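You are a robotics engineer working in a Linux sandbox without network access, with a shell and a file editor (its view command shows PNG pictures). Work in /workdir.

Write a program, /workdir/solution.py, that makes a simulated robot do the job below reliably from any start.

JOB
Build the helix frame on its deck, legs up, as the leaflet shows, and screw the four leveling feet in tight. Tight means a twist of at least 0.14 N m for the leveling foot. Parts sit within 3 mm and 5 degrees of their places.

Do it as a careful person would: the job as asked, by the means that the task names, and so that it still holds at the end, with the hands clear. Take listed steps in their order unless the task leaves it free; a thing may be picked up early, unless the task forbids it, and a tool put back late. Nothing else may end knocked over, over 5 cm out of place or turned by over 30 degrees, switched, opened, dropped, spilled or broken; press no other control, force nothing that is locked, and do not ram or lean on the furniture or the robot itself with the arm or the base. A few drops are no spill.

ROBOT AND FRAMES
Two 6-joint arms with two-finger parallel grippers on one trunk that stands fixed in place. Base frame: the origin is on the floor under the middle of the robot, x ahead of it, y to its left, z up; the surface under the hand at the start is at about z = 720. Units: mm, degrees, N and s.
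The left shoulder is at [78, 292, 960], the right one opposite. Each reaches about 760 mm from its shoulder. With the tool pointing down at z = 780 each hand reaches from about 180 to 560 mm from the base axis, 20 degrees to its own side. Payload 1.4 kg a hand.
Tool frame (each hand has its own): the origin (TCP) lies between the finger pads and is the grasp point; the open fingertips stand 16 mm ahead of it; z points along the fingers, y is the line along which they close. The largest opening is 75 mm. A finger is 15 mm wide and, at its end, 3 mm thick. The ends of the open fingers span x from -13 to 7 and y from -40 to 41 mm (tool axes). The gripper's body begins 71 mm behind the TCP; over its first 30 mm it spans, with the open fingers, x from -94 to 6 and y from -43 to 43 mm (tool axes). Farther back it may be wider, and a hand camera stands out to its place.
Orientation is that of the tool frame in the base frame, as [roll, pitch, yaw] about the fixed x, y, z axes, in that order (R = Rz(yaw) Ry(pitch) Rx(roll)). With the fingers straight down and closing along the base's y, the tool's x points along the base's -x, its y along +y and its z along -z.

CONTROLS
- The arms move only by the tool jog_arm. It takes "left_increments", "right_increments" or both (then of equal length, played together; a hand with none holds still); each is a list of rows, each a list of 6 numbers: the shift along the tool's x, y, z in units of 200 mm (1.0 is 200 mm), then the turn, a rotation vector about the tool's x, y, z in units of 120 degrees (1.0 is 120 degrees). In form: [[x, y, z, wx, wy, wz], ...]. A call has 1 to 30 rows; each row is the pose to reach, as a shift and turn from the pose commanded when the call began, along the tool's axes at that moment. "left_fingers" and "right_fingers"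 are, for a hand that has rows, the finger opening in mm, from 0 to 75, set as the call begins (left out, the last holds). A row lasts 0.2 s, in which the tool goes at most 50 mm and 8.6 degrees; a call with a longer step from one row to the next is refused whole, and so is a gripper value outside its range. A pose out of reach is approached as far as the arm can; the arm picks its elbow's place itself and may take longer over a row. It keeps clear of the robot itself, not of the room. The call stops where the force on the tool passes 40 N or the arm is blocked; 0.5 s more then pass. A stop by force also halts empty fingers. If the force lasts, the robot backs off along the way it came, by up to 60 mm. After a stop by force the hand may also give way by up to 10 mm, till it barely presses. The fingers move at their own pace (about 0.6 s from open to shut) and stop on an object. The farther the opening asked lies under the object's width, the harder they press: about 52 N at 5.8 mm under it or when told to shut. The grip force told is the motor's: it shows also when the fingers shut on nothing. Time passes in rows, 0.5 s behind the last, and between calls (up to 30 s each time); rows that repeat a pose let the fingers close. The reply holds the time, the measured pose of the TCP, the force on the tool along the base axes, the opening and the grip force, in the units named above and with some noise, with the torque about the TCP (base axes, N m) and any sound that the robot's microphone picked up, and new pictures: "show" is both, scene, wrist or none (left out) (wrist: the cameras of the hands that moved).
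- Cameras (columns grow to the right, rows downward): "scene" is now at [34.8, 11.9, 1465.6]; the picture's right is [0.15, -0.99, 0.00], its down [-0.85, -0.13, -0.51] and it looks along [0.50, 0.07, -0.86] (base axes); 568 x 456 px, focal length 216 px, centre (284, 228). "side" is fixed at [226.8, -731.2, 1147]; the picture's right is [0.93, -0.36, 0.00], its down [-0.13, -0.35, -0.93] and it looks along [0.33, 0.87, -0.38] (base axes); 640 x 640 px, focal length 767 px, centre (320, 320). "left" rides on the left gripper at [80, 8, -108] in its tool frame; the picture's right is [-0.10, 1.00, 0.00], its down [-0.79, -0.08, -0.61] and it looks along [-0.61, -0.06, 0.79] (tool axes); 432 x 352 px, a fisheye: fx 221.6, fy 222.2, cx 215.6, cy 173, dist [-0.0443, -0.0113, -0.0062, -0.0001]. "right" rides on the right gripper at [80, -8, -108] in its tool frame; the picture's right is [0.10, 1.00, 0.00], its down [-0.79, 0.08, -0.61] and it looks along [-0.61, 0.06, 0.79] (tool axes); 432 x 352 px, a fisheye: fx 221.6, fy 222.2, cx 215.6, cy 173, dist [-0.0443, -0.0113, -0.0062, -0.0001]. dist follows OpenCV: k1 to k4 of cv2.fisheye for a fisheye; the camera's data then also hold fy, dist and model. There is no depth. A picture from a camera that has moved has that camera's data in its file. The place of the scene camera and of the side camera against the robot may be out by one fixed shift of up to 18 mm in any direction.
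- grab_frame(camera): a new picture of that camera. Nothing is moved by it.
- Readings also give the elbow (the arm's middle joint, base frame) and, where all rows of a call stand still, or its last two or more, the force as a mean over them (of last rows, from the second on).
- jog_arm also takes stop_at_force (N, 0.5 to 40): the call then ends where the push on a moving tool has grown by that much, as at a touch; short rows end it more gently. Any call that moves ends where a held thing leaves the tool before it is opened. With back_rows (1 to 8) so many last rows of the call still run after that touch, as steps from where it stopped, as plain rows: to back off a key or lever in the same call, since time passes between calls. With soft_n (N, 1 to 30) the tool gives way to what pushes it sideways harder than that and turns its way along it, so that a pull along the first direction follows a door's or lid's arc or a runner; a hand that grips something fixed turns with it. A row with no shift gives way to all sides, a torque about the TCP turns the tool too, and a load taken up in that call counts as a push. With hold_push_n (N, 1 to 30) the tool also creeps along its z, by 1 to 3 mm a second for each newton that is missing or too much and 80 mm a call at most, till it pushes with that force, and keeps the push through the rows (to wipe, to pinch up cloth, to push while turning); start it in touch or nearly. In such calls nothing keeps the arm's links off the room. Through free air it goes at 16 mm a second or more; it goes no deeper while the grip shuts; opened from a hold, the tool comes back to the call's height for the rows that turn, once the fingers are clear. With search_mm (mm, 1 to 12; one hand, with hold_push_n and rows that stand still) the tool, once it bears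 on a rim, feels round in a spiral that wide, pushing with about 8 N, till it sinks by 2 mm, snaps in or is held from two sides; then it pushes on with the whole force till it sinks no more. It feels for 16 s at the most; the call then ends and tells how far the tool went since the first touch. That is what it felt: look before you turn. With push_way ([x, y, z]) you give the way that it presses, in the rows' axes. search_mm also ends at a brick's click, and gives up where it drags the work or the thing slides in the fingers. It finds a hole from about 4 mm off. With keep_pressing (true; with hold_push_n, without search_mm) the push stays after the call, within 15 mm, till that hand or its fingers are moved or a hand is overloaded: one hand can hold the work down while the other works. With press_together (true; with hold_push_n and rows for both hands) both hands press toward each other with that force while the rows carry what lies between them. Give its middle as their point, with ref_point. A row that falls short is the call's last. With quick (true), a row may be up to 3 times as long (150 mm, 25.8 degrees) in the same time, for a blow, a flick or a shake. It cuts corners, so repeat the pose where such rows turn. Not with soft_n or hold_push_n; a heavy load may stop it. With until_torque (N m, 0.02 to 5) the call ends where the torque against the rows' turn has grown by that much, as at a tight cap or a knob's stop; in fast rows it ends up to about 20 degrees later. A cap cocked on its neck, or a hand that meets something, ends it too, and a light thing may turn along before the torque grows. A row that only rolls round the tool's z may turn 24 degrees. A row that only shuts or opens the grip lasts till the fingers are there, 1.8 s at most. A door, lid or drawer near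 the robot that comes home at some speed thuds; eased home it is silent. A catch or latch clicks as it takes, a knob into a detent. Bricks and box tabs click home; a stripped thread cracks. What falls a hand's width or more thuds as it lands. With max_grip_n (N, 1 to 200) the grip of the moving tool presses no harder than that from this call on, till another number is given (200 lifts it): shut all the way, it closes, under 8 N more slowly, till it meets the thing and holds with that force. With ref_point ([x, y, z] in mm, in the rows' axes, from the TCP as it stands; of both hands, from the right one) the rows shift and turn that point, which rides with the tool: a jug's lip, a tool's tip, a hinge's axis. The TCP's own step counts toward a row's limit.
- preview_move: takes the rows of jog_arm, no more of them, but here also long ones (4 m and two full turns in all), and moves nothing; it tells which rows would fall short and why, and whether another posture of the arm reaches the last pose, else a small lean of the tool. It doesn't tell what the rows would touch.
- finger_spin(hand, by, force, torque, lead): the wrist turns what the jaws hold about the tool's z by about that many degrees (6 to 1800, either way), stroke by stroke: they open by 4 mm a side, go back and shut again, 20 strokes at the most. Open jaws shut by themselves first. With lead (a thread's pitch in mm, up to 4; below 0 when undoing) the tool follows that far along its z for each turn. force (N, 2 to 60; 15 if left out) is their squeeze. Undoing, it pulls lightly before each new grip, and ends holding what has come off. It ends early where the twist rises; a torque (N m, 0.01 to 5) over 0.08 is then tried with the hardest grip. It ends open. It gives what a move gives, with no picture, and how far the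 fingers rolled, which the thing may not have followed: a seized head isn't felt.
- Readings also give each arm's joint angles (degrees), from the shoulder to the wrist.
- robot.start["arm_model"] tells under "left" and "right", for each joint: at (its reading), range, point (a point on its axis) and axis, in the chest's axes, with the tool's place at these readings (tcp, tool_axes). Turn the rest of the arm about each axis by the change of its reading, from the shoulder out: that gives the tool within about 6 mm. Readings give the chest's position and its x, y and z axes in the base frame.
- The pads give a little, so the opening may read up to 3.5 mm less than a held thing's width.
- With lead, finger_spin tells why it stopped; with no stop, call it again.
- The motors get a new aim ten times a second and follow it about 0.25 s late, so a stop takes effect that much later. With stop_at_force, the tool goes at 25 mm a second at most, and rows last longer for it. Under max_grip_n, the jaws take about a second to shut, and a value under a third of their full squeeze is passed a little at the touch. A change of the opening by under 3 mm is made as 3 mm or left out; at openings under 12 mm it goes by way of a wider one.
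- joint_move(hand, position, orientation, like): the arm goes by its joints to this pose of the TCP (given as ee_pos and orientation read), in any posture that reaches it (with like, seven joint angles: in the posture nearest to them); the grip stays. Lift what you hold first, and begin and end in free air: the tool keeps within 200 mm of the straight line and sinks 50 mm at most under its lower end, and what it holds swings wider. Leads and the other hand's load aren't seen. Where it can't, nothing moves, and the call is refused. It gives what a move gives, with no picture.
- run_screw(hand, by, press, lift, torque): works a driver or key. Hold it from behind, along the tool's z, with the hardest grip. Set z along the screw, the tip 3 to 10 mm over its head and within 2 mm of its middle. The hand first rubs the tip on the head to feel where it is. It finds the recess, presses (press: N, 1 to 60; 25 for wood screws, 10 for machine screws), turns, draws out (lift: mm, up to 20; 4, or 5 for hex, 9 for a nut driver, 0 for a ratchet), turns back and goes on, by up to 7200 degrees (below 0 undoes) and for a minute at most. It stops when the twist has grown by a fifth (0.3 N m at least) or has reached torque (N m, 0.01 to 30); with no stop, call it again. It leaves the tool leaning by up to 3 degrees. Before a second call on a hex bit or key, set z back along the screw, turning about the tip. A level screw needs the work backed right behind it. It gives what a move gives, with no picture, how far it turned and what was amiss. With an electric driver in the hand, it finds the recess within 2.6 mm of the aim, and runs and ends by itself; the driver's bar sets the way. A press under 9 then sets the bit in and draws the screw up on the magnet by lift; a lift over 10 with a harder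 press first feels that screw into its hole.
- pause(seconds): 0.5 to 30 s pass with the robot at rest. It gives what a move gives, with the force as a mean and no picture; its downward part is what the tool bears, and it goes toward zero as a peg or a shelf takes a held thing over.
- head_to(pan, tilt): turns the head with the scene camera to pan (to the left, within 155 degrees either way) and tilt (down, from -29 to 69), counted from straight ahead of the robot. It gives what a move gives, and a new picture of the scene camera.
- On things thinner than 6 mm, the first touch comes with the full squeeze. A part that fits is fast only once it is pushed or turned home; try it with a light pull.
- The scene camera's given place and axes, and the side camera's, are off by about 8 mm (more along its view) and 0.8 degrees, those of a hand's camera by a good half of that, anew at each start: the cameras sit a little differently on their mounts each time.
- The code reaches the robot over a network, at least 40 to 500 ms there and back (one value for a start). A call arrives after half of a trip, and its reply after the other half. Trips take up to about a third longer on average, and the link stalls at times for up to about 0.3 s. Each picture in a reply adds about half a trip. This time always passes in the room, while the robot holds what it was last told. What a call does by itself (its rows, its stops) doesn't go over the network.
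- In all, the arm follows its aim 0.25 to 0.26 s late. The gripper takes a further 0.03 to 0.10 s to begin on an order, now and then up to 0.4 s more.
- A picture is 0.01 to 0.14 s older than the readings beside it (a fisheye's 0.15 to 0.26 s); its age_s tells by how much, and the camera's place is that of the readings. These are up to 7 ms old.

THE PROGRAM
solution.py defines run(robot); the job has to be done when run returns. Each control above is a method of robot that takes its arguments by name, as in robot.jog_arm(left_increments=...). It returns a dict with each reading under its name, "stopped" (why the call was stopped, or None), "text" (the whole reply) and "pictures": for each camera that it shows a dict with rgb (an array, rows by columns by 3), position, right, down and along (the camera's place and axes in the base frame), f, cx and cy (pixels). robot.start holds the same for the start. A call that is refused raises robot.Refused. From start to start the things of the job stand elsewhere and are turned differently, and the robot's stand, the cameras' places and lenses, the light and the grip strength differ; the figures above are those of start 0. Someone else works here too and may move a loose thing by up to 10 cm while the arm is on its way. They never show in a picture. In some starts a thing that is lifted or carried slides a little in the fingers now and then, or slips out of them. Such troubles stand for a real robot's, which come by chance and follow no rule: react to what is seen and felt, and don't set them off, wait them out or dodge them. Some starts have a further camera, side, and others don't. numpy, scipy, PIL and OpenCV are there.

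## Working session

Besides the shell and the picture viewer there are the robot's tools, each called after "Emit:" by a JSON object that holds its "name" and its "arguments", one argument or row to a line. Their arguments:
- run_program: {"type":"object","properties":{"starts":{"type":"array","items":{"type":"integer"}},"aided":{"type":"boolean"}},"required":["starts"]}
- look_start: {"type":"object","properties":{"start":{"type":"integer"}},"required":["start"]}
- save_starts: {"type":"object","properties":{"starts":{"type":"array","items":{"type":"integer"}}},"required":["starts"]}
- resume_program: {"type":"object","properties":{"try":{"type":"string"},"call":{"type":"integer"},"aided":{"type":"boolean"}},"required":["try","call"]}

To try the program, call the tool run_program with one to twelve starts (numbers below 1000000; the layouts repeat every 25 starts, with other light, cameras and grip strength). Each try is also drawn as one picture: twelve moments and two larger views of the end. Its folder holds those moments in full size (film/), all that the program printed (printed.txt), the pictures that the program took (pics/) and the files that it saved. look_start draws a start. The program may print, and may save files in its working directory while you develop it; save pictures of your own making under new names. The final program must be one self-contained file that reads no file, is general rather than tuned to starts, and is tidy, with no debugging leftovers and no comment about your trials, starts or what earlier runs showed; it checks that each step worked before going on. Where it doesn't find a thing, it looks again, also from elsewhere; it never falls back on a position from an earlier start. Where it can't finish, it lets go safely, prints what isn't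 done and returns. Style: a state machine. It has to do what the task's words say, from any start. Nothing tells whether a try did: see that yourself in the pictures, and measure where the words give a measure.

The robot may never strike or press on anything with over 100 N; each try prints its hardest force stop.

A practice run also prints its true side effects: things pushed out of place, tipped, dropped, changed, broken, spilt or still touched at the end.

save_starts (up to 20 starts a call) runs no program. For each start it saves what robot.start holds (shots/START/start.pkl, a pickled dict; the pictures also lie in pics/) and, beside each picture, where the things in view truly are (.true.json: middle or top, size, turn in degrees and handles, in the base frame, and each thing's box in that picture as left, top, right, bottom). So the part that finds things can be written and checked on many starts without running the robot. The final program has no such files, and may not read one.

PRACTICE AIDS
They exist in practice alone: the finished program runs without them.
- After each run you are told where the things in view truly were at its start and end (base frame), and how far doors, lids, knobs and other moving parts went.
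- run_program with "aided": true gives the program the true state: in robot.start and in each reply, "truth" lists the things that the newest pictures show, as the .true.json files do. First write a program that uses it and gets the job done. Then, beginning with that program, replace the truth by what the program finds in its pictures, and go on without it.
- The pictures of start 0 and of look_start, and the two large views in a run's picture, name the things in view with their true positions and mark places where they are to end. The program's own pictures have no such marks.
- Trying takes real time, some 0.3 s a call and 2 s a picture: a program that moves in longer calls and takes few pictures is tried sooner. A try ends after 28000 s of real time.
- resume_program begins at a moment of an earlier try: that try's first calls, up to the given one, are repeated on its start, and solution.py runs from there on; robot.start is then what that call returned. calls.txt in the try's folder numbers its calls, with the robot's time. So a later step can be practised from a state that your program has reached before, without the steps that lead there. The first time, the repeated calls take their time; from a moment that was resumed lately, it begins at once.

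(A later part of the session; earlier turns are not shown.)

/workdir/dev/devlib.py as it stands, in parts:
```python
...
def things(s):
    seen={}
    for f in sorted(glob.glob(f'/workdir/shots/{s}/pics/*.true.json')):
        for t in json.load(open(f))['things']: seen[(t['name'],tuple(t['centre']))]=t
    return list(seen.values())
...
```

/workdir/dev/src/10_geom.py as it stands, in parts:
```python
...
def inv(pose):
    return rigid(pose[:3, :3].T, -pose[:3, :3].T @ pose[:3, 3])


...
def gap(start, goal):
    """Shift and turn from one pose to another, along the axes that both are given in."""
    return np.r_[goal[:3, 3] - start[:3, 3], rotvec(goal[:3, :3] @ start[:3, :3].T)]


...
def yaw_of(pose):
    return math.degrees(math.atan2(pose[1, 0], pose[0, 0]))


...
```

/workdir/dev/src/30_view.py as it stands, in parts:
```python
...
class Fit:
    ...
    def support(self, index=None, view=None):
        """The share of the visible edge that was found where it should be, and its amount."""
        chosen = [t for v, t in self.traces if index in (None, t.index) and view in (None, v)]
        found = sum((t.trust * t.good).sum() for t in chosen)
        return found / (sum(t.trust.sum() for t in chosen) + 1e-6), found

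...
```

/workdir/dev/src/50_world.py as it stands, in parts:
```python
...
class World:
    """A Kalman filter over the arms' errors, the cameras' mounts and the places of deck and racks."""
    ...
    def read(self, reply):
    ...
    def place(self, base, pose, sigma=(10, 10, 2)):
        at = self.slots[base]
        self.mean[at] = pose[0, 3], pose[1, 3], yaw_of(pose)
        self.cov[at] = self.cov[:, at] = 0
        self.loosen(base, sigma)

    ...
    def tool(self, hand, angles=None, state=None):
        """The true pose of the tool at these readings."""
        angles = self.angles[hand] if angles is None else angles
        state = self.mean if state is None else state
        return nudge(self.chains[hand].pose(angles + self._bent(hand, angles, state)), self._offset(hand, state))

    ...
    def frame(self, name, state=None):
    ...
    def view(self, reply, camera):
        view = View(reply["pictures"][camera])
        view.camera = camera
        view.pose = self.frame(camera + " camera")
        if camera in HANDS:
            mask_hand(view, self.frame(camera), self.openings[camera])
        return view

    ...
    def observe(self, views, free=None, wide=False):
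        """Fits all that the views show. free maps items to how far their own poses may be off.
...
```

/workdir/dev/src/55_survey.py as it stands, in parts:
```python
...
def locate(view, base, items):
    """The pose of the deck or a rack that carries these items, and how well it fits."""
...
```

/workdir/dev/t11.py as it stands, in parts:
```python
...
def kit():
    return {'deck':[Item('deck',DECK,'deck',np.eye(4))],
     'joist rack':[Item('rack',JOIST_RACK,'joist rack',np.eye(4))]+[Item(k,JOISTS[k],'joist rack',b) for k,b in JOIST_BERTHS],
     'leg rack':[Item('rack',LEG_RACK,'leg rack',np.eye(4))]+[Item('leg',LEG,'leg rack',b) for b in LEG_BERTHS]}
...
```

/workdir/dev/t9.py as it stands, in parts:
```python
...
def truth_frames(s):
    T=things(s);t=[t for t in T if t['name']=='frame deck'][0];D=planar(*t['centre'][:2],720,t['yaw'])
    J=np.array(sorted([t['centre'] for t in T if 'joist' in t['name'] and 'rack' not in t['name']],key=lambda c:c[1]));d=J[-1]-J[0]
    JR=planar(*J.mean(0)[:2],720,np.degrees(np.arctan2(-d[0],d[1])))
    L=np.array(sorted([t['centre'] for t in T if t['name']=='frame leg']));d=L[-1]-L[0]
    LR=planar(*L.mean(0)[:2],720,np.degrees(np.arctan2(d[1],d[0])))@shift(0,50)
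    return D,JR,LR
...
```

```bash
cd /workdir/dev; cat src/50_world.py src/55_survey.py; cat exp1.py; cat t11.py t9.py
```

```text
# ---------------------------------------------------------------- what is known about the scene

HANDS = ("left", "right")
BASES = ("deck", "joist rack", "leg rack")
SAG = np.array([0, 0.08, 0.05, 0.7, 0.3, 0.3])  # degrees that each joint yields per N m, unseen by its motor
PLAY = np.array([0.9, 0.9, 0.9, 0.25, 0.25, 0.25])  # error of the tool's pose that is new at each place
DOUBTS = {
    **{(hand, key): sigma for hand in HANDS for key, sigma in (
        ("zero", [1.0, 1.2, 1.2, 2.4, 1.8, 1.8]), ("sag", [0, 0.08, 0.15, 0.3, 0.3, 0.3]), ("base", [10, 6, 4]),
        ("mount", [4, 4, 4.5, 0.3, 0.3, 0.3]), ("play", PLAY))},
    "scene": [8, 8, 8, 0.6, 0.6, 0.6],
    **{base: [0, 0, 0] for base in BASES},
}


class Item:
    """A shape with its pose in a parent frame: the deck, a rack or a hand."""

    def __init__(self, kind, shape, parent, pose):
        self.kind, self.shape, self.parent, self.pose = kind, shape, parent, pose
        self.traced = True


class World:
    """A Kalman filter over the arms' errors, the cameras' mounts and the places of deck and racks."""

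    def __init__(self, start):
        ends = np.cumsum([len(sigma) for sigma in DOUBTS.values()])
        self.slots = {key: slice(end - len(sigma), end) for (key, sigma), end in zip(DOUBTS.items(), ends)}
        self.mean = np.zeros(ends[-1])
        self.cov = np.diag(np.concatenate(list(DOUBTS.values())) ** 2)
        self.chains = {hand: Chain(start["arm_model"][hand], np.array(start["chest position"])) for hand in HANDS}
        self.angles, self.openings, self.items = {}, {}, []
        self.read(start)
        self.mounts = {hand: inv(self.chains[hand].pose(self.angles[hand])) @ View(start["pictures"][hand]).given
                       for hand in HANDS}
        self.scene_camera = View(start["pictures"]["scene"]).given

    def read(self, reply):
        for hand in HANDS:
            angles = np.array(reply[hand + "_joint angles"])[JOINTS]
            kept = math.exp(-norm(angles - self.angles.get(hand, angles)) / 15)
            at = self.slots[hand, "play"]
            self.mean[at] *= kept
            self.cov[at] *= kept
            self.cov[:, at] *= kept
            self.cov[at, at] += np.diag(PLAY ** 2 * (1.03 - kept ** 2))
            self.angles[hand], self.openings[hand] = angles, reply[hand + "_opening"]

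    def place(self, base, pose, sigma=(10, 10, 2)):
        at = self.slots[base]
        self.mean[at] = pose[0, 3], pose[1, 3], yaw_of(pose)
        self.cov[at] = self.cov[:, at] = 0
        self.loosen(base, sigma)

    def loosen(self, base, sigma):
        self.cov[self.slots[base], self.slots[base]] += np.diag(np.square(sigma, dtype=float))

    def _bent(self, hand, angles, state):
        sag = (SAG + state[self.slots[hand, "sag"]]) * self.chains[hand].weight(angles)
        return state[self.slots[hand, "zero"]] + sag

    def _offset(self, hand, state):
        return state[self.slots[hand, "play"]] + np.r_[state[self.slots[hand, "base"]], 0, 0, 0]

    def tool(self, hand, angles=None, state=None):
        """The true pose of the tool at these readings."""
        angles = self.angles[hand] if angles is None else angles
        state = self.mean if state is None else state
        return nudge(self.chains[hand].pose(angles + self._bent(hand, angles, state)), self._offset(hand, state))

    def readings(self, hand, pose):
        """The joint readings at which the tool truly has this pose, and the room left to their limits."""
        chain = self.chains[hand]
        angles, room = chain.solve(nudge(pose, -self._offset(hand, self.mean)))
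        angles = angles - self._bent(hand, angles, self.mean)
        ends = min((angles - chain.limits[:, 0]).min(), (chain.limits[:, 1] - angles).min())
        return angles, min(room, ends, angles[2] - chain.crook - 8)

    def frame(self, name, state=None):
        state = self.mean if state is None else state
        if name in HANDS:
            return self.tool(name, state=state)
        if name in BASES:
            x, y, yaw = state[self.slots[name]]
            return planar(x, y, TABLE, yaw)
        if name == "scene camera":
            return nudge(self.scene_camera, state[self.slots["scene"]])
        if name == "table":
            return shift(z=TABLE)
        hand = name.split()[0]
        return self.tool(hand, state=state) @ nudge(self.mounts[hand], state[self.slots[hand, "mount"]])

    def pose(self, item):
        return self.frame(item.parent) @ item.pose

    def attach(self, item, parent):
        item.pose, item.parent = inv(self.frame(parent)) @ self.pose(item), parent

    def view(self, reply, camera):
        view = View(reply["pictures"][camera])
        view.camera = camera
        view.pose = self.frame(camera + " camera")
        if camera in HANDS:
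            mask_hand(view, self.frame(camera), self.openings[camera])
        return view

    def _sensitivity(self, names):
        """How the named frames shift and turn with the state."""
        blocks = []
        for name in names:
            block, pose, owner = np.zeros((6, len(self.mean))), self.frame(name), name.replace(" camera", "")
            for key, at in self.slots.items():
                if owner in (key, key[0]):
                    for i in range(at.start, at.stop):
                        state = self.mean.copy()
                        state[i] += 0.01
                        block[:, i] = gap(pose, self.frame(name, state)) / 0.01
            blocks.append(block)
        return np.vstack(blocks)

    def _cast(self, view, free):
        """The items that matter in a view, each with the weight of its edges."""
        cast = []
        for item in self.items:
            points = carry(self.pose(item), item.shape.points[::7])
            distance = np.linalg.norm(points - view.pose[:3, 3], axis=1)
            if item in free or view.clear(view.pixels(points), view.inside).any():
                near = view.camera == "scene" or distance.min() < 330
                weight = 1.0 if item in free or item.parent == "deck" else 0.5 * near
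                cast.append((item, weight * (item in free or item.traced)))
        holding = any(item.parent == view.camera for item in self.items)
        if view.camera in HANDS and not holding and self.openings[view.camera] > 15:
            cast += [(Item("finger", FINGERS[side], view.camera, shift(y=side * self.openings[view.camera] / 2)), 0.3)
                     for side in FINGERS]
        return cast

    def observe(self, views, free=None, wide=False):
        """Fits all that the views show. free maps items to how far their own poses may be off.

        Returns the fit, with share[item] and amount[item]; the estimate changes only if it is sound.
        """
        free = free or {}
        casts = [self._cast(view, free) for view in views]
        names = sorted({view.camera + " camera" for view in views} | {i.parent for cast in casts for i, _ in cast})
        poses = [self.frame(name) for name in names]
        link = self._sensitivity(names)
        variance, modes = np.linalg.eigh(link @ self.cov @ link.T)
        modes, variance = modes[:, variance > 1e-5], variance[variance > 1e-5]
        count, root = len(variance), modes * np.sqrt(variance)

        def own_pose(item, x):
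            if item not in free:
                return item.pose
            at = count + 6 * list(free).index(item)
            return item.pose @ twist(x[at:at + 6] * free[item])

        def layout(x):
            frames = dict(zip(names, map(nudge, poses, (root @ x[:count]).reshape(-1, 6))))
            eyes = [inv(frames[view.camera + " camera"]) for view in views]
            return [[(item.shape, eye @ frames[item.parent] @ own_pose(item, x), weight) for item, weight in cast]
                    for eye, cast in zip(eyes, casts)]

        fit = Fit(views, layout, np.ones(count + 6 * len(free)))
        if wide or fit.refine().support()[0] < 0.75:
            fit.x[:] = 0
            fit.search(1.3, 30 if wide else 16)
        fit.sound = fit.support()[0] > 0.55 and fit.support()[1] > 60
        fit.share, fit.amount = {}, {}
        for item in self.items:
            traces = [t for v, t in fit.traces if casts[v][t.index][0] is item]
            fit.amount[item] = sum((t.trust * t.good).sum() for t in traces)
            fit.share[item] = fit.amount[item] / (sum(t.trust.sum() for t in traces) + 1e-6)
        if fit.sound:
            gain = self.cov @ link.T @ modes / np.sqrt(variance)
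            self.mean += gain @ fit.x[:count]
            self.cov += gain @ (np.linalg.inv(fit.normal)[:count, :count] - np.eye(count)) @ gain.T
            for item, pose in [(item, own_pose(item, fit.x)) for item in free]:
                item.pose = pose
            for view in views:
                view.pose = self.frame(view.camera + " camera")
        return fit
# ---------------------------------------------------------------- finding things in the scene picture

CELL = 4.0
GRID = np.stack(np.meshgrid(np.arange(120, 900, CELL), np.arange(-720, 720, CELL), indexing="ij"), -1)
OUTLINES = {"deck": (330, 270), "joist rack": (340, 250), "leg rack": (280, 200)}


def top_view(view, z):
    """The picture as from straight above the level z, with grey things made grey."""
    pixels = view.pixels(np.dstack([GRID, np.full(GRID.shape[:2], z)]))
    image = view.sample(pixels) + 1.0
    middle = image[(abs(GRID[..., 0] - 620) < 270) & (abs(GRID[..., 1]) < 420)]
    middle = middle[middle.sum(1) > 0.6 * np.median(middle.sum(1))]
    warmth = middle[:, 0] / middle[:, 2]
    return image / np.median(middle[warmth < np.percentile(warmth, 45)], axis=0), view.clear(pixels)


def woodiness(image):
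    return np.clip(((image[..., 0] - image[..., 2]) / image.sum(2) - 0.05) / 0.07, 0, 1).astype(np.float32)


def rectangles(wood, size, count):
    """The poses at which a rectangle of this size best covers wood and little of what is round it."""
    offsets = np.stack(np.meshgrid(*[np.arange(-58, 59) * CELL] * 2, indexing="ij"), -1)
    yaws, scores = np.arange(-90, 90, 5), []
    for yaw in yaws:
        outside = (abs(offsets @ rot((0, 0, yaw))[:2, :2]) - np.array(size) / 2).max(2)
        inner, ring = outside < 0, (outside >= 0) & (outside < 14)
        kernel = (inner / inner.sum() - 0.7 * ring / ring.sum()).astype(np.float32)
        scores.append(cv2.filter2D(wood, -1, kernel, borderType=cv2.BORDER_CONSTANT))
    scores, found = np.array(scores), []
    for _ in range(count):
        k, i, j = np.unravel_index(scores.argmax(), scores.shape)
        found.append(planar(*GRID[i, j], TABLE, yaws[k]))
        scores[np.ix_(abs(wrap(yaws - yaws[k], 180)) < 25, abs(GRID[:, 0, 0] - GRID[i, j, 0]) < 35,
                      abs(GRID[0, :, 1] - GRID[i, j, 1]) < 35)] = -1
    return found


def locate(view, base, items):
    """The pose of the deck or a rack that carries these items, and how well it fits."""
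    image, _ = top_view(view, TABLE + 12)
    eye, best = inv(view.pose), (0.0, None)
    for guess in rectangles(woodiness(image), OUTLINES[base], 9):
        for start in (guess, guess @ turn(z=180))[:1 if base == "deck" else 2]:
            def place(x):
                return start @ planar(x[0], x[1], x[2], x[3])

            def layout(x):
                return [[(item.shape, eye @ place(x) @ item.pose, 1.0) for item in items]]

            fit = Fit([view], layout, [14, 14, 4, 3]).search(reach=14, seeds=2, draws=600)
            share, amount = fit.support()
            inner = [t.good.mean() for _, t in fit.traces if len(t.good) > 20]
            score = min(share, np.mean(inner or [0])) * min(1.0, amount / 60)
            if score > best[0]:
                best = score, place(fit.x)
    return best[1], best[0]


def table_edge(view, deck):
    """How far ahead of the robot the table begins, in front of the deck."""
    image, clear = top_view(view, TABLE)
    corners = carry(deck, [(x, y, 0) for x in (-165, 165) for y in (-135, 135)])
    near = int((corners[:, 0].min() - 14 - GRID[0, 0, 0]) / CELL)
    columns = abs(GRID[0, :, 1] - deck[1, 3]) < 110
    strip = np.median(image[near::-1, columns], axis=1)
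    level = np.median(strip[:3], axis=0)
    other = (abs(np.log(strip / level)).max(1) > 0.3) | ~clear[near::-1, columns].any(1)
    return GRID[near, 0, 0] - CELL * (other.argmax() if other.any() else near) + CELL / 2
import pickle,time
def down(p,yaw=0,pitch=0): return rigid(rot((0,0,yaw))@rot((0,180-pitch,0)),p)
def run(robot):
    np.set_printoptions(precision=2,suppress=True,linewidth=160)
    st=robot.start; log=[]; fr=[]
    K={h:Chain(st['arm_model'][h],np.array(st['chest position'])) for h in('left','right')}
    Q=lambda r,h:np.array(r[h+'_joint angles'])[JOINTS]
    cmd={h:K[h].pose(Q(st,h)) for h in K}
    def play(h,poses,**k):
        r=None
        for i in range(0,len(poses),30):
            ch=poses[i:i+30];rows=[]
            for T in ch:
                D=inv(cmd[h])@T; rows.append([float(v) for v in np.r_[D[:3,3]/200,rotvec(D[:3,:3])/120]])
            r=robot.jog_arm(**{h+'_increments':rows},**(k if i+30>=len(poses) else {}))
            cmd[h]=ch[-1]
        if r['stopped']: print('STOP',r['stopped'])
        return r
    def path(h,T):
        q0=K[h].solve(cmd[h])[0];q1=K[h].solve(T)[0]
        for n in range(1,90):
            P=[K[h].pose(q0+(q1-q0)*(i/n)) for i in range(n+1)]
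            if all(norm(gap(a,b)[:3])<45 and norm(gap(a,b)[3:])<8.2 for a,b in zip(P,P[1:])): return P[1:]
    def go(h,T,**k):
        P=path(h,T); return play(h,P+[P[-1]],**k)
    for h,y in(('left',300),('right',-380)):
        T=down((300,y,940));t0=time.time()
        r=robot.joint_move(hand=h,position=[300,y,940],orientation=[180,0,180]);cmd[h]=T
        print('joint_move',r['clock'],time.time()-t0,r[h+'_ee_pos'],r[h+'_orientation'])
    r=robot.grab_frame(camera='scene');log.append(('scene',r))
    truth={t['name']:t for t in r['truth']}
    dk=np.array(truth['frame deck']['centre'])
    rng=np.random.default_rng(1)
    for h,y in(('left',300),('right',-380)):
        n=0;s=1 if h=='left' else -1
        while n<14:
            p=(rng.uniform(330,dk[0]+10),dk[1]+s*rng.uniform(-40,130) if n<10 else dk[1]+s*rng.uniform(200,330),rng.uniform(850,900) if n<10 else 895)
            T=rigid(rot((0,0,-s*rng.uniform(-20,110) if n<10 else rng.uniform(-20,20)))@rot((0,-rng.uniform(-10,35),0))@rot((rng.uniform(-20,20),0,0))@rot((0,180,0)),p)
            if K[h].solve(T)[1]<5: continue
            r=go(h,T,show='wrist',**{h+'_fingers':float(rng.choice([0,20,40,75]))});n+=1
            log.append((h,r))
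        go(h,down((400,y*.6,900)))
        if h=='left':
            band=np.array([.3,1.3,.9,.6,.3,.4])
            base=K[h].solve(cmd[h])[0]
            for meth in range(4):
                for i in range(5):
                    T=nudge(K[h].pose(base),rng.normal(size=6)*(6,6,6,1,1,1));q=K[h].solve(T)[0]
                    sg=np.sign(q-Q(r,h))
                    if meth==0: qs=[q,q]
                    if meth==1: qs=[q+sg*band]*3
                    if meth==2: qs=[q+sg*band*1.8*(1-k/10)*(-1)**k for k in range(11)]
                    if meth==3: qs=[q+sg*band*1.6*(1-k/8)*(-1)**k for k in range(8) for _ in range(2)]+[q]
                    r=play(h,[K[h].pose(x) for x in qs])
                    print(meth,Q(r,h)-q,gap(T,K[h].pose(Q(r,h))))
        go(h,down((300,y,940)))
    pickle.dump(log,open('log.pkl','wb'))
from t9 import *
import time
def kit():
    return {'deck':[Item('deck',DECK,'deck',np.eye(4))],
     'joist rack':[Item('rack',JOIST_RACK,'joist rack',np.eye(4))]+[Item(k,JOISTS[k],'joist rack',b) for k,b in JOIST_BERTHS],
     'leg rack':[Item('rack',LEG_RACK,'leg rack',np.eye(4))]+[Item('leg',LEG,'leg rack',b) for b in LEG_BERTHS]}
if __name__=='__main__':
  for s in list(range(25)):
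    v=View(loadpic(f'../shots/{s}/pics/000_scene'));t0=time.time();o=f'{s} '
    for (b,items),T in zip(kit().items(),truth_frames(s)):
        P,sc=locate(v,b,items);e=gap(T,P);o+=f'{e[0]:4.0f}{e[1]:4.0f}{wrap(e[5],180 if b=="deck" else 360):5.0f} ({sc:.2f}) |'
        if b=='deck':ed=table_edge(v,P)
    print(o,'edge %.0f'%ed,'t%.0f'%(time.time()-t0))
from dims import *
for s_,n in((DECK,'deck'),(JOISTS['long'],'LJ'),(JOISTS['cross'],'CJ'),(LEG,'leg'),(JOIST_RACK,'jr'),(LEG_RACK,'lr')): s_.name=n
LEG_RACK.sym=(0,)
def truth_frames(s):
    T=things(s);t=[t for t in T if t['name']=='frame deck'][0];D=planar(*t['centre'][:2],720,t['yaw'])
    J=np.array(sorted([t['centre'] for t in T if 'joist' in t['name'] and 'rack' not in t['name']],key=lambda c:c[1]));d=J[-1]-J[0]
    JR=planar(*J.mean(0)[:2],720,np.degrees(np.arctan2(-d[0],d[1])))
    L=np.array(sorted([t['centre'] for t in T if t['name']=='frame leg']));d=L[-1]-L[0]
    LR=planar(*L.mean(0)[:2],720,np.degrees(np.arctan2(d[1],d[0])))@shift(0,50)
    return D,JR,LR
if __name__=='__main__':
  fits=[];ims=[]
  for s in(2,6,18,21):
    log=pickle.load(open(f'../runs/005_start{s}/log.pkl','rb'));D,JR,LR=truth_frames(s)
    for k,(h,r) in enumerate(log[1:]):
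        if k%14<10: continue
        v=View(r['pictures'][h])
        def lay(x,v=v,D=D,JR=JR,LR=LR):
            C=inv(nudge(v.given,x[:6]));j=C@JR@planar(x[6],x[7],0,x[8]);l=C@LR@planar(x[9],x[10],0,x[11])
            return [[(DECK,C@D,1),(JOIST_RACK,j,1),(LEG_RACK,l,1)]+[(JOISTS[k],j@b,1) for k,b in JOIST_BERTHS]+[(LEG,l@b,1) for b in LEG_BERTHS]]
        f=Fit([v],lay,[8,8,8,2.5,2.5,2.5,1,1,.4,1,1,.4]).search();fits.append(f)
        print(h[0],'%.2f'%f.support()[0],end=' ')
        if k%14==10 and s in(6,21): ims.append(overlay(f,0,1.7)[:450])
  sheet(ims,2)
  import io,contextlib
  b=io.StringIO()
  with contextlib.redirect_stdout(b): group_offsets(fits,zfree=[('jr',6.0),('lr',6.0),('lr',22.0),('LJ',0),('CJ',0),('leg',0)])
  print(' '.join(l.replace('np.float64','').replace(' ','') for l in b.getvalue().split('\n') if 'deck' not in l))
```

View /workdir/start0/pics/000_scene.png

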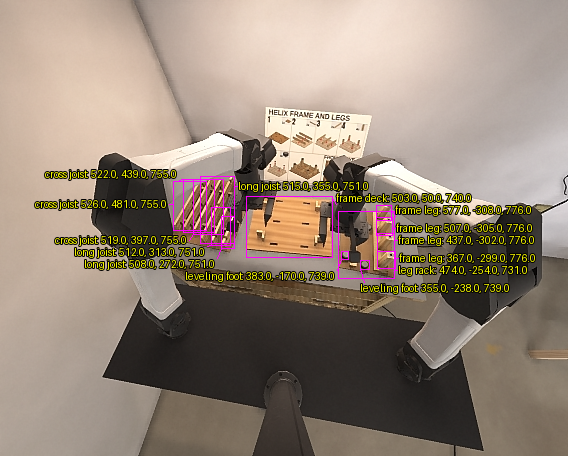

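View /workdir/start0/pics/000_side.png

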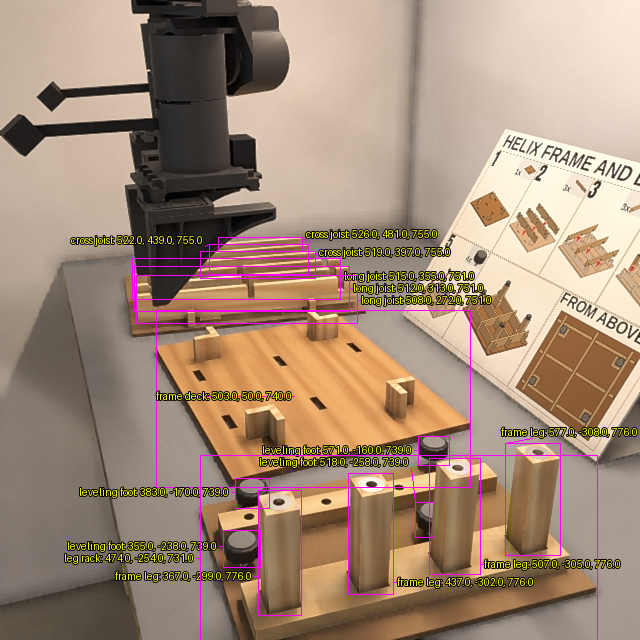

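```bash
cd /workdir/dev; python3 - <<'E'
from t9 import *
for s in range(25):
    D,JR,LR=truth_frames(s)
    T=things(s)
    feet=[t for t in T if 'foot' in t['name']]
    print(s,'deck',D[:2,3].round(),round(yaw_of(D)),'JR',JR[:2,3].round(),round(yaw_of(JR)),'LR',LR[:2,3].round(),round(yaw_of(LR)),' | ',' '.join('(%d,%d,%d t%s)'%(*t['centre'],t.get('tilt')) for t in feet))
print([t for t in things(0) if 'foot' in t['name']][0])
print(set(t['name'] for t in things(0)))
E
```

```text
0 deck [503.  50.] -87 JR [517. 376.] -5 LR [ 474. -254.] -2  |  (383,-170,739 t0) (355,-238,739 t0) (571,-160,739 t0) (518,-258,739 t0)
1 deck [ 538. -117.] -5 JR [555. 240.] -7 LR [ 560. -402.] 1  |  (565,-387,739 t0) (512,-272,733 t180) (585,-306,739 t0) (657,-409,739 t180)
2 deck [375. -62.] -178 JR [378. 258.] 3 LR [ 360. -367.] -13  |  (274,-257,739 t0) (332,-358,739 t0) (465,-376,741 t94) (419,-271,733 t0)
3 deck [ 549. -114.] -92 JR [562. 208.] 0 LR [ 518. -412.] -1  |  (519,-412,739 t0) (428,-403,739 t0) (616,-323,739 t0) (602,-402,739 t0)
4 deck [392. -58.] -100 JR [403. 294.] 5 LR [ 378. -386.] -5  |  (272,-363,741 t94) (353,-278,733 t0) (324,-391,739 t180) (462,-274,733 t180)
5 deck [546.  80.] -90 JR [533. 393.] -2 LR [ 489. -274.] 7  |  (589,-270,739 t180) (562,-156,733 t0) (453,-204,737 t48) (462,-271,739 t0)
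6 deck [447.   3.] -91 JR [433. 314.] 1 LR [ 417. -299.] -1  |  (331,-297,739 t0) (324,-202,739 t0) (538,-193,733 t0) (485,-208,739 t0)
7 deck [519. -44.] -88 JR [524. 290.] -1 LR [ 470. -355.] 0  |  (433,-360,739 t0) (367,-282,737 t47) (495,-332,739 t0) (555,-273,739 t0)
8 deck [ 401. -109.] -90 JR [381. 210.] 0 LR [ 390. -410.] -9  |  (293,-344,743 t0) (351,-408,739 t180) (448,-426,739 t180) (484,-315,733 t0)
9 deck [ 469. -111.] -175 JR [419. 222.] -6 LR [ 421. -419.] -7  |  (434,-424,739 t0) (343,-276,733 t180) (360,-405,739 t0) (530,-429,739 t0)
10 deck [ 408. -117.] 8 JR [411. 216.] -2 LR [ 370. -408.] -4  |  (276,-321,739 t0) (358,-293,735 t164) (427,-396,739 t0) (483,-389,737 t48)
11 deck [ 472. -101.] -89 JR [471. 219.] -1 LR [ 393. -409.] 10  |  (341,-397,739 t0) (402,-328,739 t0) (330,-314,733 t0) (476,-399,739 t0)
12 deck [490.   0.] -90 JR [494. 341.] -10 LR [ 491. -303.] 7  |  (380,-266,743 t0) (433,-293,739 t0) (552,-293,739 t0) (468,-198,733 t0)
13 deck [461. -41.] 172 JR [455. 289.] -1 LR [ 502. -363.] 4  |  (403,-379,739 t180) (580,-357,739 t0) (519,-278,739 t0) (575,-259,739 t0)
14 deck [499.  12.] -92 JR [468. 323.] 0 LR [ 438. -307.] 8  |  (362,-313,741 t94) (449,-206,739 t0) (375,-223,739 t0) (498,-295,739 t0)
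15 deck [529. -24.] 171 JR [556. 311.] 8 LR [ 517. -312.] 3  |  (498,-215,739 t0) (438,-319,739 t0) (501,-295,739 t0) (635,-221,739 t0)
16 deck [480.  -8.] -91 JR [462. 320.] -5 LR [ 433. -307.] -5  |  (471,-297,741 t94) (415,-227,739 t0) (491,-186,735 t95) (409,-300,739 t0)
17 deck [510. -39.] -90 JR [496. 276.] 2 LR [ 470. -355.] 0  |  (439,-236,733 t180) (456,-363,739 t0) (352,-207,733 t180) (529,-273,739 t0)
18 deck [390.  50.] -90 JR [373. 380.] -5 LR [ 381. -260.] 3  |  (275,-245,739 t0) (408,-155,733 t0) (363,-265,739 t0) (479,-178,739 t0)
19 deck [478. -45.] -92 JR [463. 267.] -1 LR [ 512. -369.] -2  |  (409,-316,743 t0) (563,-344,737 t48) (400,-260,733 t0) (470,-341,737 t48)
20 deck [ 576. -106.] -89 JR [568. 231.] -6 LR [ 548. -421.] 8  |  (515,-319,733 t0) (544,-423,739 t0) (576,-366,743 t0) (634,-402,739 t0)
21 deck [387. -85.] 171 JR [366. 219.] 0 LR [ 363. -423.] 1  |  (304,-326,739 t0) (393,-282,733 t0) (404,-427,739 t180) (492,-415,739 t0)
22 deck [ 523. -149.] -87 JR [488. 186.] -2 LR [ 468. -476.] -1  |  (377,-355,733 t180) (367,-466,739 t0) (454,-351,733 t180) (580,-463,739 t0)
23 deck [461.  52.] -89 JR [446. 391.] 7 LR [ 420. -255.] 0  |  (325,-176,739 t0) (478,-229,737 t48) (457,-127,736 t153) (550,-180,737 t48)
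24 deck [ 492. -150.] -90 JR [494. 194.] 11 LR [ 470. -466.] 7  |  (375,-481,739 t0) (361,-429,743 t0) (498,-467,739 t0) (557,-349,733 t0)
{'name': 'leveling foot', 'centre': [383.0, -170.0, 739.0], 'size': [30.0, 30.0, 26.0], 'yaw': 91.0, 'tilt': 0, 'foot_top_z': [726.0, 751.0], 'box': [235, 478, 269, 508]}
{'cross joist', 'frame deck', 'frame leg', 'leg rack', 'long joist', 'leveling foot'}
```

```bash
cd /workdir/dev; cat > t12.py <<'E'
from t11 import *
for s in (2,6,18,21):
    st=pickle.load(open(f'../shots/{s}/start.pkl','rb'));log=pickle.load(open(f'../runs/005_start{s}/log.pkl','rb'))
    W=World(st);K=kit()
    r=log[0][1];W.read(r);v=W.view(r,'scene')
    for b,items in K.items():
        P,sc=locate(v,b,items);W.place(b,P,(14,14,2));W.items+=items
    f=W.observe([v],wide=False);print(s,'scene',f.sound,np.round(f.support(),2))
    TF=truth_frames(s)
    for h,r in log[1:]:
        W.read(r);v=W.view(r,h);t0=time.time()
        before=inv(W.frame('deck'))@W.tool(h)
        f=W.observe([v],wide=False)
        after=inv(W.frame('deck'))@W.tool(h)
        print(h[0],int(f.sound),'%.2f %4d'%f.support(),gap(before,after).round(1),'%.1fs'%(time.time()-t0),' deck err',gap(TF[0],W.frame('deck'))[:2].round(1))
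    for h in HANDS: print({k:W.mean[W.slots[h,k]].round(1).tolist() for k in('zero','sag','base','mount')})
E
python3 t12.py 2>&1 | head -130
```

```text
Traceback (most recent call last):
  File "/workdir/dev/t12.py", line 5, in <module>
    r=log[0][1];W.read(r);v=W.view(r,'scene')
                ~~~~~~^^^
  File "/workdir/dev/src/50_world.py", line 41, in read
    angles = np.array(reply[hand + "_joint angles"])[JOINTS]
                      ~~~~~^^^^^^^^^^^^^^^^^^^^^^^^
KeyError: 'left_joint angles'
```

```bash
cd /workdir/dev; python3 - <<'E'
import pickle
log=pickle.load(open('../runs/005_start6/log.pkl','rb'))
for i in (0,1):
    r=log[i][1];print({k:(v if k not in('pictures','truth','text') else '..') for k,v in r.items()});print(r['text'][:1500])
    for c,p in r['pictures'].items(): print(c,{k:v for k,v in p.items() if k!='rgb'})
E
```

```text
{'stopped': None, 'text': '..', 'taken': '', 'truth': '..', 'pictures': '..'}
taken
scene {'position': array([  42.8,   12.1, 1473.7]), 'right': array([ 0.1356, -0.9908,  0.    ]), 'down': array([-0.8028, -0.1099, -0.586 ]), 'along': array([ 0.5806,  0.0794, -0.8103]), 'f': 216.9, 'cx': 284.0, 'cy': 228.0, 'age_s': 0.055}
{'stopped': None, 'text': '..', 'clock': 6.0, 'left_ee_pos': [392.3, 129.1, 860.0], 'left_orientation': [-176.5, 3.6, 77.2], 'left_contact_force': [-2.1, 1.2, 0.8], 'left_torque': [0.04, -0.01, 0.03], 'left_opening': 20.6, 'left_grasp_force': 0.1, 'left_joint angles': [31.6, 31.4, 0.0, 91.6, 59.2, 85.5, -71.4], 'left_elbow': [194.2, 218.0, 1184.9], 'right_ee_pos': [301.1, -379.6, 938.8], 'right_orientation': [-180.0, -0.7, 179.7], 'right_contact_force': [2.4, -0.5, 0.5], 'right_torque': [0.02, 0.0, -0.03], 'right_opening': 75.0, 'right_grasp_force': 0.0, 'right_joint angles': [-15.5, 6.6, 0.0, 107.1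, 66.9, 90.1, -15.2], 'right_elbow': [109.2, -314.1, 1222.0], "left joints allow a turn about the tool's z of": [40.0, -200.0], 'chest position': [0.1, 0.0, 959.9], 'chest axes': [[1.0, 0.0, 0.0], [0.0, 1.0, 0.0], [0.0, 0.0, 1.0]], 'head pan, tilt': [7.8, 54.1], 'truth': '..', 'pictures': '..'}
clock: 6.0
left_ee_pos: [392.3, 129.1, 860.0]
left_orientation: [-176.5, 3.6, 77.2]
left_contact_force: [-2.1, 1.2, 0.8]
left_torque: [0.04, -0.01, 0.03]
left_opening: 20.6
left_grasp_force: 0.1
left_joint angles: [31.6, 31.4, 0.0, 91.6, 59.2, 85.5, -71.4]
left_elbow: [194.2, 218.0, 1184.9]
right_ee_pos: [301.1, -379.6, 938.8]
right_orientation: [-180.0, -0.7, 179.7]
right_contact_force: [2.4, -0.5, 0.5]
right_torque: [0.02, 0.0, -0.03]
right_opening: 75.0
right_grasp_force: 0.0
right_joint angles: [-15.5, 6.6, 0.0, 107.1, 66.9, 90.1, -15.2]
right_elbow: [109.2, -314.1, 1222.0]
left joints allow a turn about the tool's z of: [40.0, -200.0]
chest position: [0.1, 0.0, 959.9]
chest axes: [[1.0, 0.0, 0.0], [0.0, 1.0, 0.0], [0.0, 0.0, 1.0]]
head pan, tilt: [7.8, 54.1]
left {'position': array([425.1, 210.7, 961.9]), 'right': array([ 0.947 , -0.3164, -0.0546]), 'down': array([-0.2027, -0.7209,  0.6627]), 'along': array([-0.2491, -0.6165, -0.7469]), 'f': 221.6, 'cx': 215.6, 'cy': 173.0, 'fy': 222.2, 'dist': array([-0.0443, -0.0113, -0.0062, -0.0001]), 'model': 'fisheye', 'age_s': 0.222}
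```

```bash
cd /workdir/dev; sed -i 's/r=log\[0\]\[1\];W.read(r);v/r=log[0][1];v/' t12.py; python3 t12.py 2>&1 | head -130
```

```text
2 scene True [  0.97 902.12]
l 1 0.96  831 [ 2.9  9.2  6.4  0.3 -3.3 -1.9] 0.1s  deck err [-0.7  9.1]
l 1 0.96  644 [-0.4  0.8 -0.6  0.1 -0.1 -0.2] 0.0s  deck err [-0.5  9. ]
l 1 0.96  980 [-1.8 -1.4  0.7 -0.1 -0.1 -0.6] 0.1s  deck err [-1.   8.4]
l 1 0.97  520 [ 0.8 -0.1  0.2 -0.2 -0.1  0.1] 0.0s  deck err [-0.8  8.4]
l 1 0.97  828 [ 0.2 -1.3 -0.9 -0.5  0.1 -0.1] 0.1s  deck err [-0.8  8.3]
l 1 0.99  843 [ 0.5  0.3 -0.4  0.1 -0.1  0.1] 0.1s  deck err [-0.9  8.4]
l 1 0.98  917 [-0.8 -0.6 -1.1  0.1 -0.1 -0.2] 0.1s  deck err [-0.9  8.3]
l 1 0.98 1027 [-0.1  0.3 -0.8  0.2 -0.  -0. ] 0.1s  deck err [-1.   8.3]
l 1 0.99  944 [-0.8  0.6  0.7  0.1 -0.  -0.4] 0.1s  deck err [-1.   8.1]
l 1 0.93  482 [-1.8 -0.7 -0.4  0.2  0.3 -0.2] 0.0s  deck err [-1.1  8. ]
l 1 0.98 1280 [ 1.1 -2.9  1.9 -0.8 -0.3 -0.2] 0.1s  deck err [-1.6  8.2]
l 1 0.99 1058 [ 0.6  0.1  0.2 -0.4  0.1  0.2] 0.1s  deck err [-1.6  8.1]
l 1 0.97 1413 [ 0.6 -0.7  1.  -0.6 -0.3  0.5] 0.1s  deck err [-1.6  8.2]
l 1 0.99 1367 [-0.5 -0.7 -0.1  0.   0.2 -0. ] 0.1s  deck err [-1.6  8.2]
r 1 0.99  678 [ 7.7  0.5  6.7 -3.1  0.1  2. ] 0.0s  deck err [-4.5  5. ]
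r 1 1.00  437 [-0.8  0.7 -4.  -0.7 -0.2  0.4] 0.0s  deck err [-4.5  3.6]
r 1 0.94  649 [-1.  -1.1 -1.1  0.2  0.2 -0.4] 0.1s  deck err [-4.3  3.5]
r 1 0.93  848 [ 0.8  1.8 -0.4 -0.1  0.   0.2] 0.1s  deck err [-4.5  3.3]
r 1 0.89  657 [-0.6  0.4  0.1 -0.2  0.1  0.1] 0.1s  deck err [-4.6  3.1]
r 1 0.98  998 [ 0.4 -0.7 -0.  -0.2  0.1 -0.1] 0.1s  deck err [-4.6  3. ]
r 1 0.99  667 [-1.  -1.3 -2.  -0.   0.3 -0.2] 0.1s  deck err [-4.5  3.1]
r 1 0.99  651 [ 0.3  0.5  1.1  0.  -0.2  0.1] 0.0s  deck err [-4.6  3.1]
r 1 0.98  656 [-0.4 -0.  -0.7 -0.  -0.  -0.1] 0.1s  deck err [-4.5  3.1]
r 1 0.91  730 [-0.1  0.9 -0.6 -0.   0.   0.4] 0.1s  deck err [-4.6  3. ]
r 1 0.91  836 [ 1.5  2.4  0.5  0.5 -0.4  0. ] 0.1s  deck err [-5.2  2.8]
r 1 0.91  880 [ 0.1  0.3  0.9  0.2 -0.3 -0.1] 0.1s  deck err [-5.2  2.8]
r 1 0.89  915 [ 0.5 -0.6  1.   0.2 -0.2 -0.2] 0.1s  deck err [-5.2  2.9]
r 1 0.89  950 [ 0.2  1.5  1.5  0.4 -0.3  0.1] 0.1s  deck err [-5.3  2.8]
{'zero': [0.9, -1.3, 0.2, -1.1, 2.3, -1.3], 'sag': [0.0, 0.0, 0.0, 0.0, 0.0, -0.0], 'base': [-6.1, 1.5, -0.3], 'mount': [0.5, 3.4, 4.0, -0.4, -0.1, -0.0]}
{'zero': [0.3, -1.5, 0.7, 3.0, 2.3, -1.4], 'sag': [0.0, 0.0, 0.0, 0.1, 0.1, -0.0], 'base': [12.4, 9.5, -1.3], 'mount': [-0.6, 1.1, 9.5, 0.2, -0.1, 0.0]}
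6 scene True [  0.93 823.97]
l 1 0.99  895 [-14.5  -1.4   2.5  -3.3  -0.2   0.4] 0.2s  deck err [-7.1  2.3]
l 1 0.99  601 [-2.9 -1.5  0.7 -0.5  0.5 -0.5] 0.0s  deck err [-7.9  0.6]
l 1 0.98  925 [ 1.5  0.6  1.2  0.6 -0.4 -0.7] 0.1s  deck err [-8.2 -0.1]
l 1 0.96  494 [ 0.9  1.7 -0.8  0.4 -0.2  0.3] 0.0s  deck err [-7.7  0.9]
l 1 0.99  871 [ 1.3  0.6 -0.1 -0.1 -0.2  0.2] 0.1s  deck err [-7.7  1.3]
l 1 1.00  961 [ 0.2  0.6 -1.3 -0.2 -0.   0.2] 0.1s  deck err [-7.9  1.7]
l 1 1.00 1163 [ 0.9 -0.8 -0.6  0.1  0.2 -0.2] 0.1s  deck err [-7.8  1.9]
l 1 0.98 1027 [-0.6  0.8 -0.2 -0.1  0.1 -0. ] 0.1s  deck err [-7.9  1.7]
l 1 0.99 1032 [-0.6 -0.4  0.   0.2  0.  -0. ] 0.1s  deck err [-7.8  1.5]
l 1 0.95  418 [ 1.3 -0.1 -0.4  0.1 -0.1 -0. ] 0.0s  deck err [-7.7  1.8]
l 1 0.98 1214 [ 0.9 -0.4  1.4  0.5 -0.1 -0.2] 0.1s  deck err [-7.8  2.1]
l 1 0.99 1091 [-1.8  0.3  1.9  0.4 -0.1  0.3] 0.1s  deck err [-7.6  1.9]
l 1 0.99 1297 [-0.4  0.7 -0.5  0.2 -0.   0.3] 0.1s  deck err [-7.6  1.8]
l 1 0.99 1196 [ 0.1  1.   0.1  0.2 -0.2  0.3] 0.1s  deck err [-7.7  1.8]
r 1 0.96  914 [ 0.9 -5.4  5.5  0.1  2.  -1.4] 0.1s  deck err [-6.1  3.3]
r 1 0.99  381 [-0.1 -1.   0.6  0.   0.2  0. ] 0.0s  deck err [-5.9  3.2]
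r 1 1.00  394 [-1.6 -0.6  1.  -0.2  0.4  0.5] 0.0s  deck err [-6.4  3.4]
r 1 0.97  574 [-1.3  1.2 -0.1  0.   0.3 -0.3] 0.0s  deck err [-6.5  3.3]
r 1 0.97  763 [-1.4  1.3  0.9  0.4  0.1  0.1] 0.1s  deck err [-6.7  2.9]
r 1 0.95  770 [-0.2 -0.4  0.2 -0.1 -0.  -0.5] 0.1s  deck err [-6.8  2.8]
r 1 0.89  820 [ 0.7  0.3 -0.2  0.1 -0.1  0.1] 0.1s  deck err [-6.8  2.8]
r 1 0.97  457 [ 0.7  0.9 -0.3  0.1 -0.1 -0.1] 0.0s  deck err [-6.9  2.7]
r 1 0.98  633 [-1.   0.7  1.   0.3  0.2  0.3] 0.1s  deck err [-6.9  2.7]
r 1 0.98  532 [ 1.3  1.2  0.6  0.4 -0.1 -0.4] 0.0s  deck err [-7.   2.9]
r 1 0.94  910 [-1.6 -0.4  0.8 -0.   0.2  0.4] 0.1s  deck err [-7.   2.8]
r 1 0.95  930 [0.1 0.2 1.8 0.2 0.3 0.1] 0.1s  deck err [-7.   2.8]
r 1 0.92  943 [-0.4 -0.2  0.  -0.2  0.2  0.1] 0.1s  deck err [-7.   2.8]
r 1 0.95  845 [-1.6  0.7  1.1  0.4  0.5 -0.4] 0.1s  deck err [-7.2  2.7]
{'zero': [-0.6, -0.5, 0.7, 2.8, -1.8, -0.2], 'sag': [0.0, -0.0, -0.0, -0.0, 0.1, -0.0], 'base': [8.4, 5.3, -0.3], 'mount': [0.1, 1.1, 1.1, 0.2, -0.1, 0.2]}
{'zero': [-0.2, -1.6, 0.5, -0.3, -1.7, 1.2], 'sag': [0.0, 0.0, 0.0, 0.2, -0.0, 0.0], 'base': [-2.9, -1.5, -1.1], 'mount': [-3.2, 1.9, -0.1, 0.1, -0.4, 0.2]}
18 scene True [  0.89 918.02]
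l 1 0.98  852 [-6.7  7.   5.1 -0.5  1.6  1.5] 0.2s  deck err [ 2.2 -0.6]
l 1 1.00  611 [-0.  -0.  -0.1 -0.1  0.1 -0.1] 0.0s  deck err [ 2.  -0.5]
l 1 0.99  915 [ 1.9 -0.6  0.5  0.  -0.3 -0.5] 0.1s  deck err [ 1.8 -1.4]
l 1 0.96  498 [ 1.1 -0.6 -0.6  0.1 -0.1 -0.2] 0.0s  deck err [ 1.7 -1.4]
l 1 0.97  556 [-0.1  1.8  0.4  0.3 -0.   0.3] 0.0s  deck err [ 1.3 -0.7]
l 1 0.99  899 [ 1.3 -1.  -0.4 -0.1 -0.1 -0.4] 0.1s  deck err [ 1.3 -0.5]
l 1 0.99  902 [-0.5  0.5 -0.9 -0.   0.1  0.2] 0.1s  deck err [ 1.1 -0.4]
l 1 0.99  542 [ 1.3  0.4  0.1  0.1 -0.  -0.3] 0.0s  deck err [ 1.1 -0.3]
l 1 0.99 1111 [-0.8  0.5  0.3  0.1  0.1  0.1] 0.1s  deck err [ 1.  -0.3]
l 1 0.98  621 [-0.4  1.2 -0.2  0.2  0.2  0.1] 0.0s  deck err [ 0.9 -0. ]
l 1 1.00 1270 [ 1.8  0.6 -0.1  0.1 -0.5 -0.3] 0.1s  deck err [0.6 0.2]
l 1 0.99 1179 [-1.   0.8  0.3  0.2 -0.9  0.1] 0.1s  deck err [ 0.7 -0.2]
l 1 0.99 1033 [-0.2  0.7 -0.2  0.2 -0.7  0.1] 0.1s  deck err [ 0.7 -0.4]
l 1 0.98 1204 [-1.   0.3  0.6  0.2 -0.5  0.2] 0.1s  deck err [ 0.8 -0.5]
r 1 0.95  587 [ 5.3  3.4  8.   0.   0.4 -1.4] 0.1s  deck err [0.2 0.7]
r 1 0.86  549 [-2.9 -0.7 -3.4  0.6 -0.2  0.2] 0.1s  deck err [0.4 0.6]
r 1 0.99  400 [-0.1 -0.8 -0.5  0.1  0.   0.2] 0.0s  deck err [0.3 0.7]
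r 1 0.93  922 [-3.6  1.1  2.2  0.2  0.1  0. ] 0.1s  deck err [-0.6 -1. ]
r 1 0.92  850 [ 0.7  0.2 -1.7 -0.  -0.1 -0.3] 0.1s  deck err [-0.5 -0.8]
r 1 0.95  679 [-1.3 -1.  -1.1 -0.   0.1  0.4] 0.1s  deck err [-0.6 -0.8]
r 1 0.97 1031 [ 1.8  0.3 -0.8  0.2 -0.3 -0.1] 0.1s  deck err [-0.5 -0.7]
r 1 1.00  831 [ 0.1 -0.7 -0.5  0.2 -0.3  0.2] 0.1s  deck err [-0.5 -0.7]
r 1 0.97  616 [ 0.4 -0.4  0.9  0.1  0.1  0. ] 0.1s  deck err [-0.5 -0.7]
r 1 0.88  990 [-1.2  0.3  0.4  0.1  0.   0. ] 0.1s  deck err [-0.6 -0.8]
r 1 0.91  890 [ 0.3  1.9  2.   0.1  0.3 -0.3] 0.1s  deck err [-0.5 -0.6]
r 1 0.92  867 [-0.8  0.5  0.8  0.2  0.4 -0.3] 0.1s  deck err [-0.7 -0.6]
r 1 0.86  733 [-1.8  2.1  2.5  0.3  0.5  0.3] 0.1s  deck err [-0.8 -0.6]
r 1 0.88  946 [ 0.4 -0.1 -0.1  0.  -0.1 -0.1] 0.1s  deck err [-0.9 -0.6]
{'zero': [0.2, -0.9, 0.7, 1.3, 0.8, 1.6], 'sag': [0.0, -0.0, 0.0, -0.1, -0.0, -0.0], 'base': [9.7, 0.6, 0.0], 'mount': [2.4, 3.3, 0.5, -0.1, 0.2, -0.0]}
{'zero': [0.1, -1.3, 0.2, 0.4, 0.2, 1.2], 'sag': [0.0, 0.0, 0.0, 0.1, 0.1, -0.0], 'base': [4.7, -0.8, 0.2], 'mount': [9.6, -2.7, -7.4, -0.3, -0.6, 0.4]}
21 scene True [  0.96 947.84]
l 1 0.99  978 [-10.1  -1.8   4.5   0.1  -1.5   1.6] 0.1s  deck err [-7.7  0.9]
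l 1 1.00  648 [ 1.2  1.7  0.8  0.1 -0.3 -0.1] 0.0s  deck err [-7.3  1.4]
l 1 0.99  808 [-1.1 -1.6  0.2 -0.3 -0.1 -0.4] 0.1s  deck err [-7.7  0.5]
l 1 0.97  516 [ 1.   0.4 -0.4  0.1 -0.4  0.2] 0.0s  deck err [-7.3  1.2]
l 1 0.99  954 [-0.2 -0.8 -0.6 -0.2  0.1  0.2] 0.1s  deck err [-7.2  1.1]
l 1 1.00  933 [-0.   0.3 -0.8  0.   0.1 -0.1] 0.1s  deck err [-7.3  1.1]
l 1 0.99  974 [-1.3 -0.9 -0.8  0.1  0.  -0.2] 0.1s  deck err [-7.2  1. ]
l 1 0.98 1036 [-0.5  0.3 -0.2  0.1 -0.  -0. ] 0.1s  deck err [-7.2  1. ]
l 1 0.99  973 [-0.3 -0.8  0.6 -0.1 -0.2 -0. ] 0.1s  deck err [-7.3  1.1]
l 1 0.99  483 [-1.1 -0.9  0.1 -0.   0.  -0.3] 0.0s  deck err [-7.4  1. ]
l 1 0.99 1255 [ 0.9 -1.6  2.6 -0.5 -0.5 -0.2] 0.1s  deck err [-7.6  1. ]
l 1 0.98 1046 [ 0.3 -0.   0.8 -0.3 -0.1  0.1] 0.1s  deck err [-7.6  1. ]
l 1 0.98 1439 [ 1.1  0.3  1.3 -0.3 -0.3  0.4] 0.1s  deck err [-7.6  0.9]
l 1 0.99 1404 [-0.8 -1.   0.2 -0.1  0.2  0. ] 0.1s  deck err [-7.6  1. ]
r 1 1.00  643 [-0.1 -4.   6.2 -0.9 -0.1  2.7] 0.0s  deck err [-8.5  0.6]
r 1 1.00  805 [-1.1 -0.2 -1.7 -0.3  0.7  0.1] 0.1s  deck err [-7.8  0.5]
r 1 1.00  407 [-2.   0.2 -3.3 -0.   0.   0.8] 0.0s  deck err [-8.4  0. ]
r 1 1.00  656 [-0.1  2.7  1.2  0.5 -0.1  0.1] 0.0s  deck err [-8.8 -0.3]
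r 1 0.95  911 [ 0.  -0.9 -1.1 -0.3  0.3 -0.4] 0.1s  deck err [-8.9 -0.4]
r 1 0.99  648 [-0.6  0.9 -0.7 -0.2  0.1  0.5] 0.1s  deck err [-9.  -0.5]
r 1 1.00 1022 [ 0.9 -1.8 -0.4 -0.5 -0.3  0. ] 0.1s  deck err [-9.  -0.6]
r 1 1.00 1069 [-0.9  0.3  0.2 -0.2 -0.1  0.3] 0.1s  deck err [-9.1 -0.7]
r 1 0.99  580 [-0.3  0.3  1.4  0.1 -0.1  0.1] 0.0s  deck err [-9.1 -0.7]
r 1 0.94  962 [ 0.5  1.4  0.6  0.2 -0.   0. ] 0.1s  deck err [-9.3 -0.9]
r 1 0.92  937 [ 2.  -1.   2.1  0.4 -0.3 -0.3] 0.1s  deck err [-9.2 -0.5]
r 1 0.94  839 [-0.5 -0.   1.   0.5 -0.  -0.2] 0.1s  deck err [-9.3 -0.6]
r 1 0.89  728 [ 1.2  0.6  1.5  0.5 -0.3  0.1] 0.1s  deck err [-9.4 -0.5]
r 1 0.90  912 [-0.  -0.4  0.8  0.4 -0.1 -0. ] 0.1s  deck err [-9.4 -0.5]
{'zero': [-0.1, -1.1, 0.2, -1.0, 0.7, 0.8], 'sag': [0.0, 0.0, 0.0, -0.1, 0.1, -0.0], 'base': [-11.4, -1.2, 1.5], 'mount': [0.1, -1.7, 5.4, -0.0, 0.2, -0.1]}
{'zero': [0.4, -1.6, 0.4, 2.1, 0.5, -2.5], 'sag': [0.0, 0.1, 0.0, 0.1, 0.1, -0.0], 'base': [3.9, 1.5, -1.0], 'mount': [1.9, -0.9, -4.4, 0.2, -0.1, 0.1]}
```

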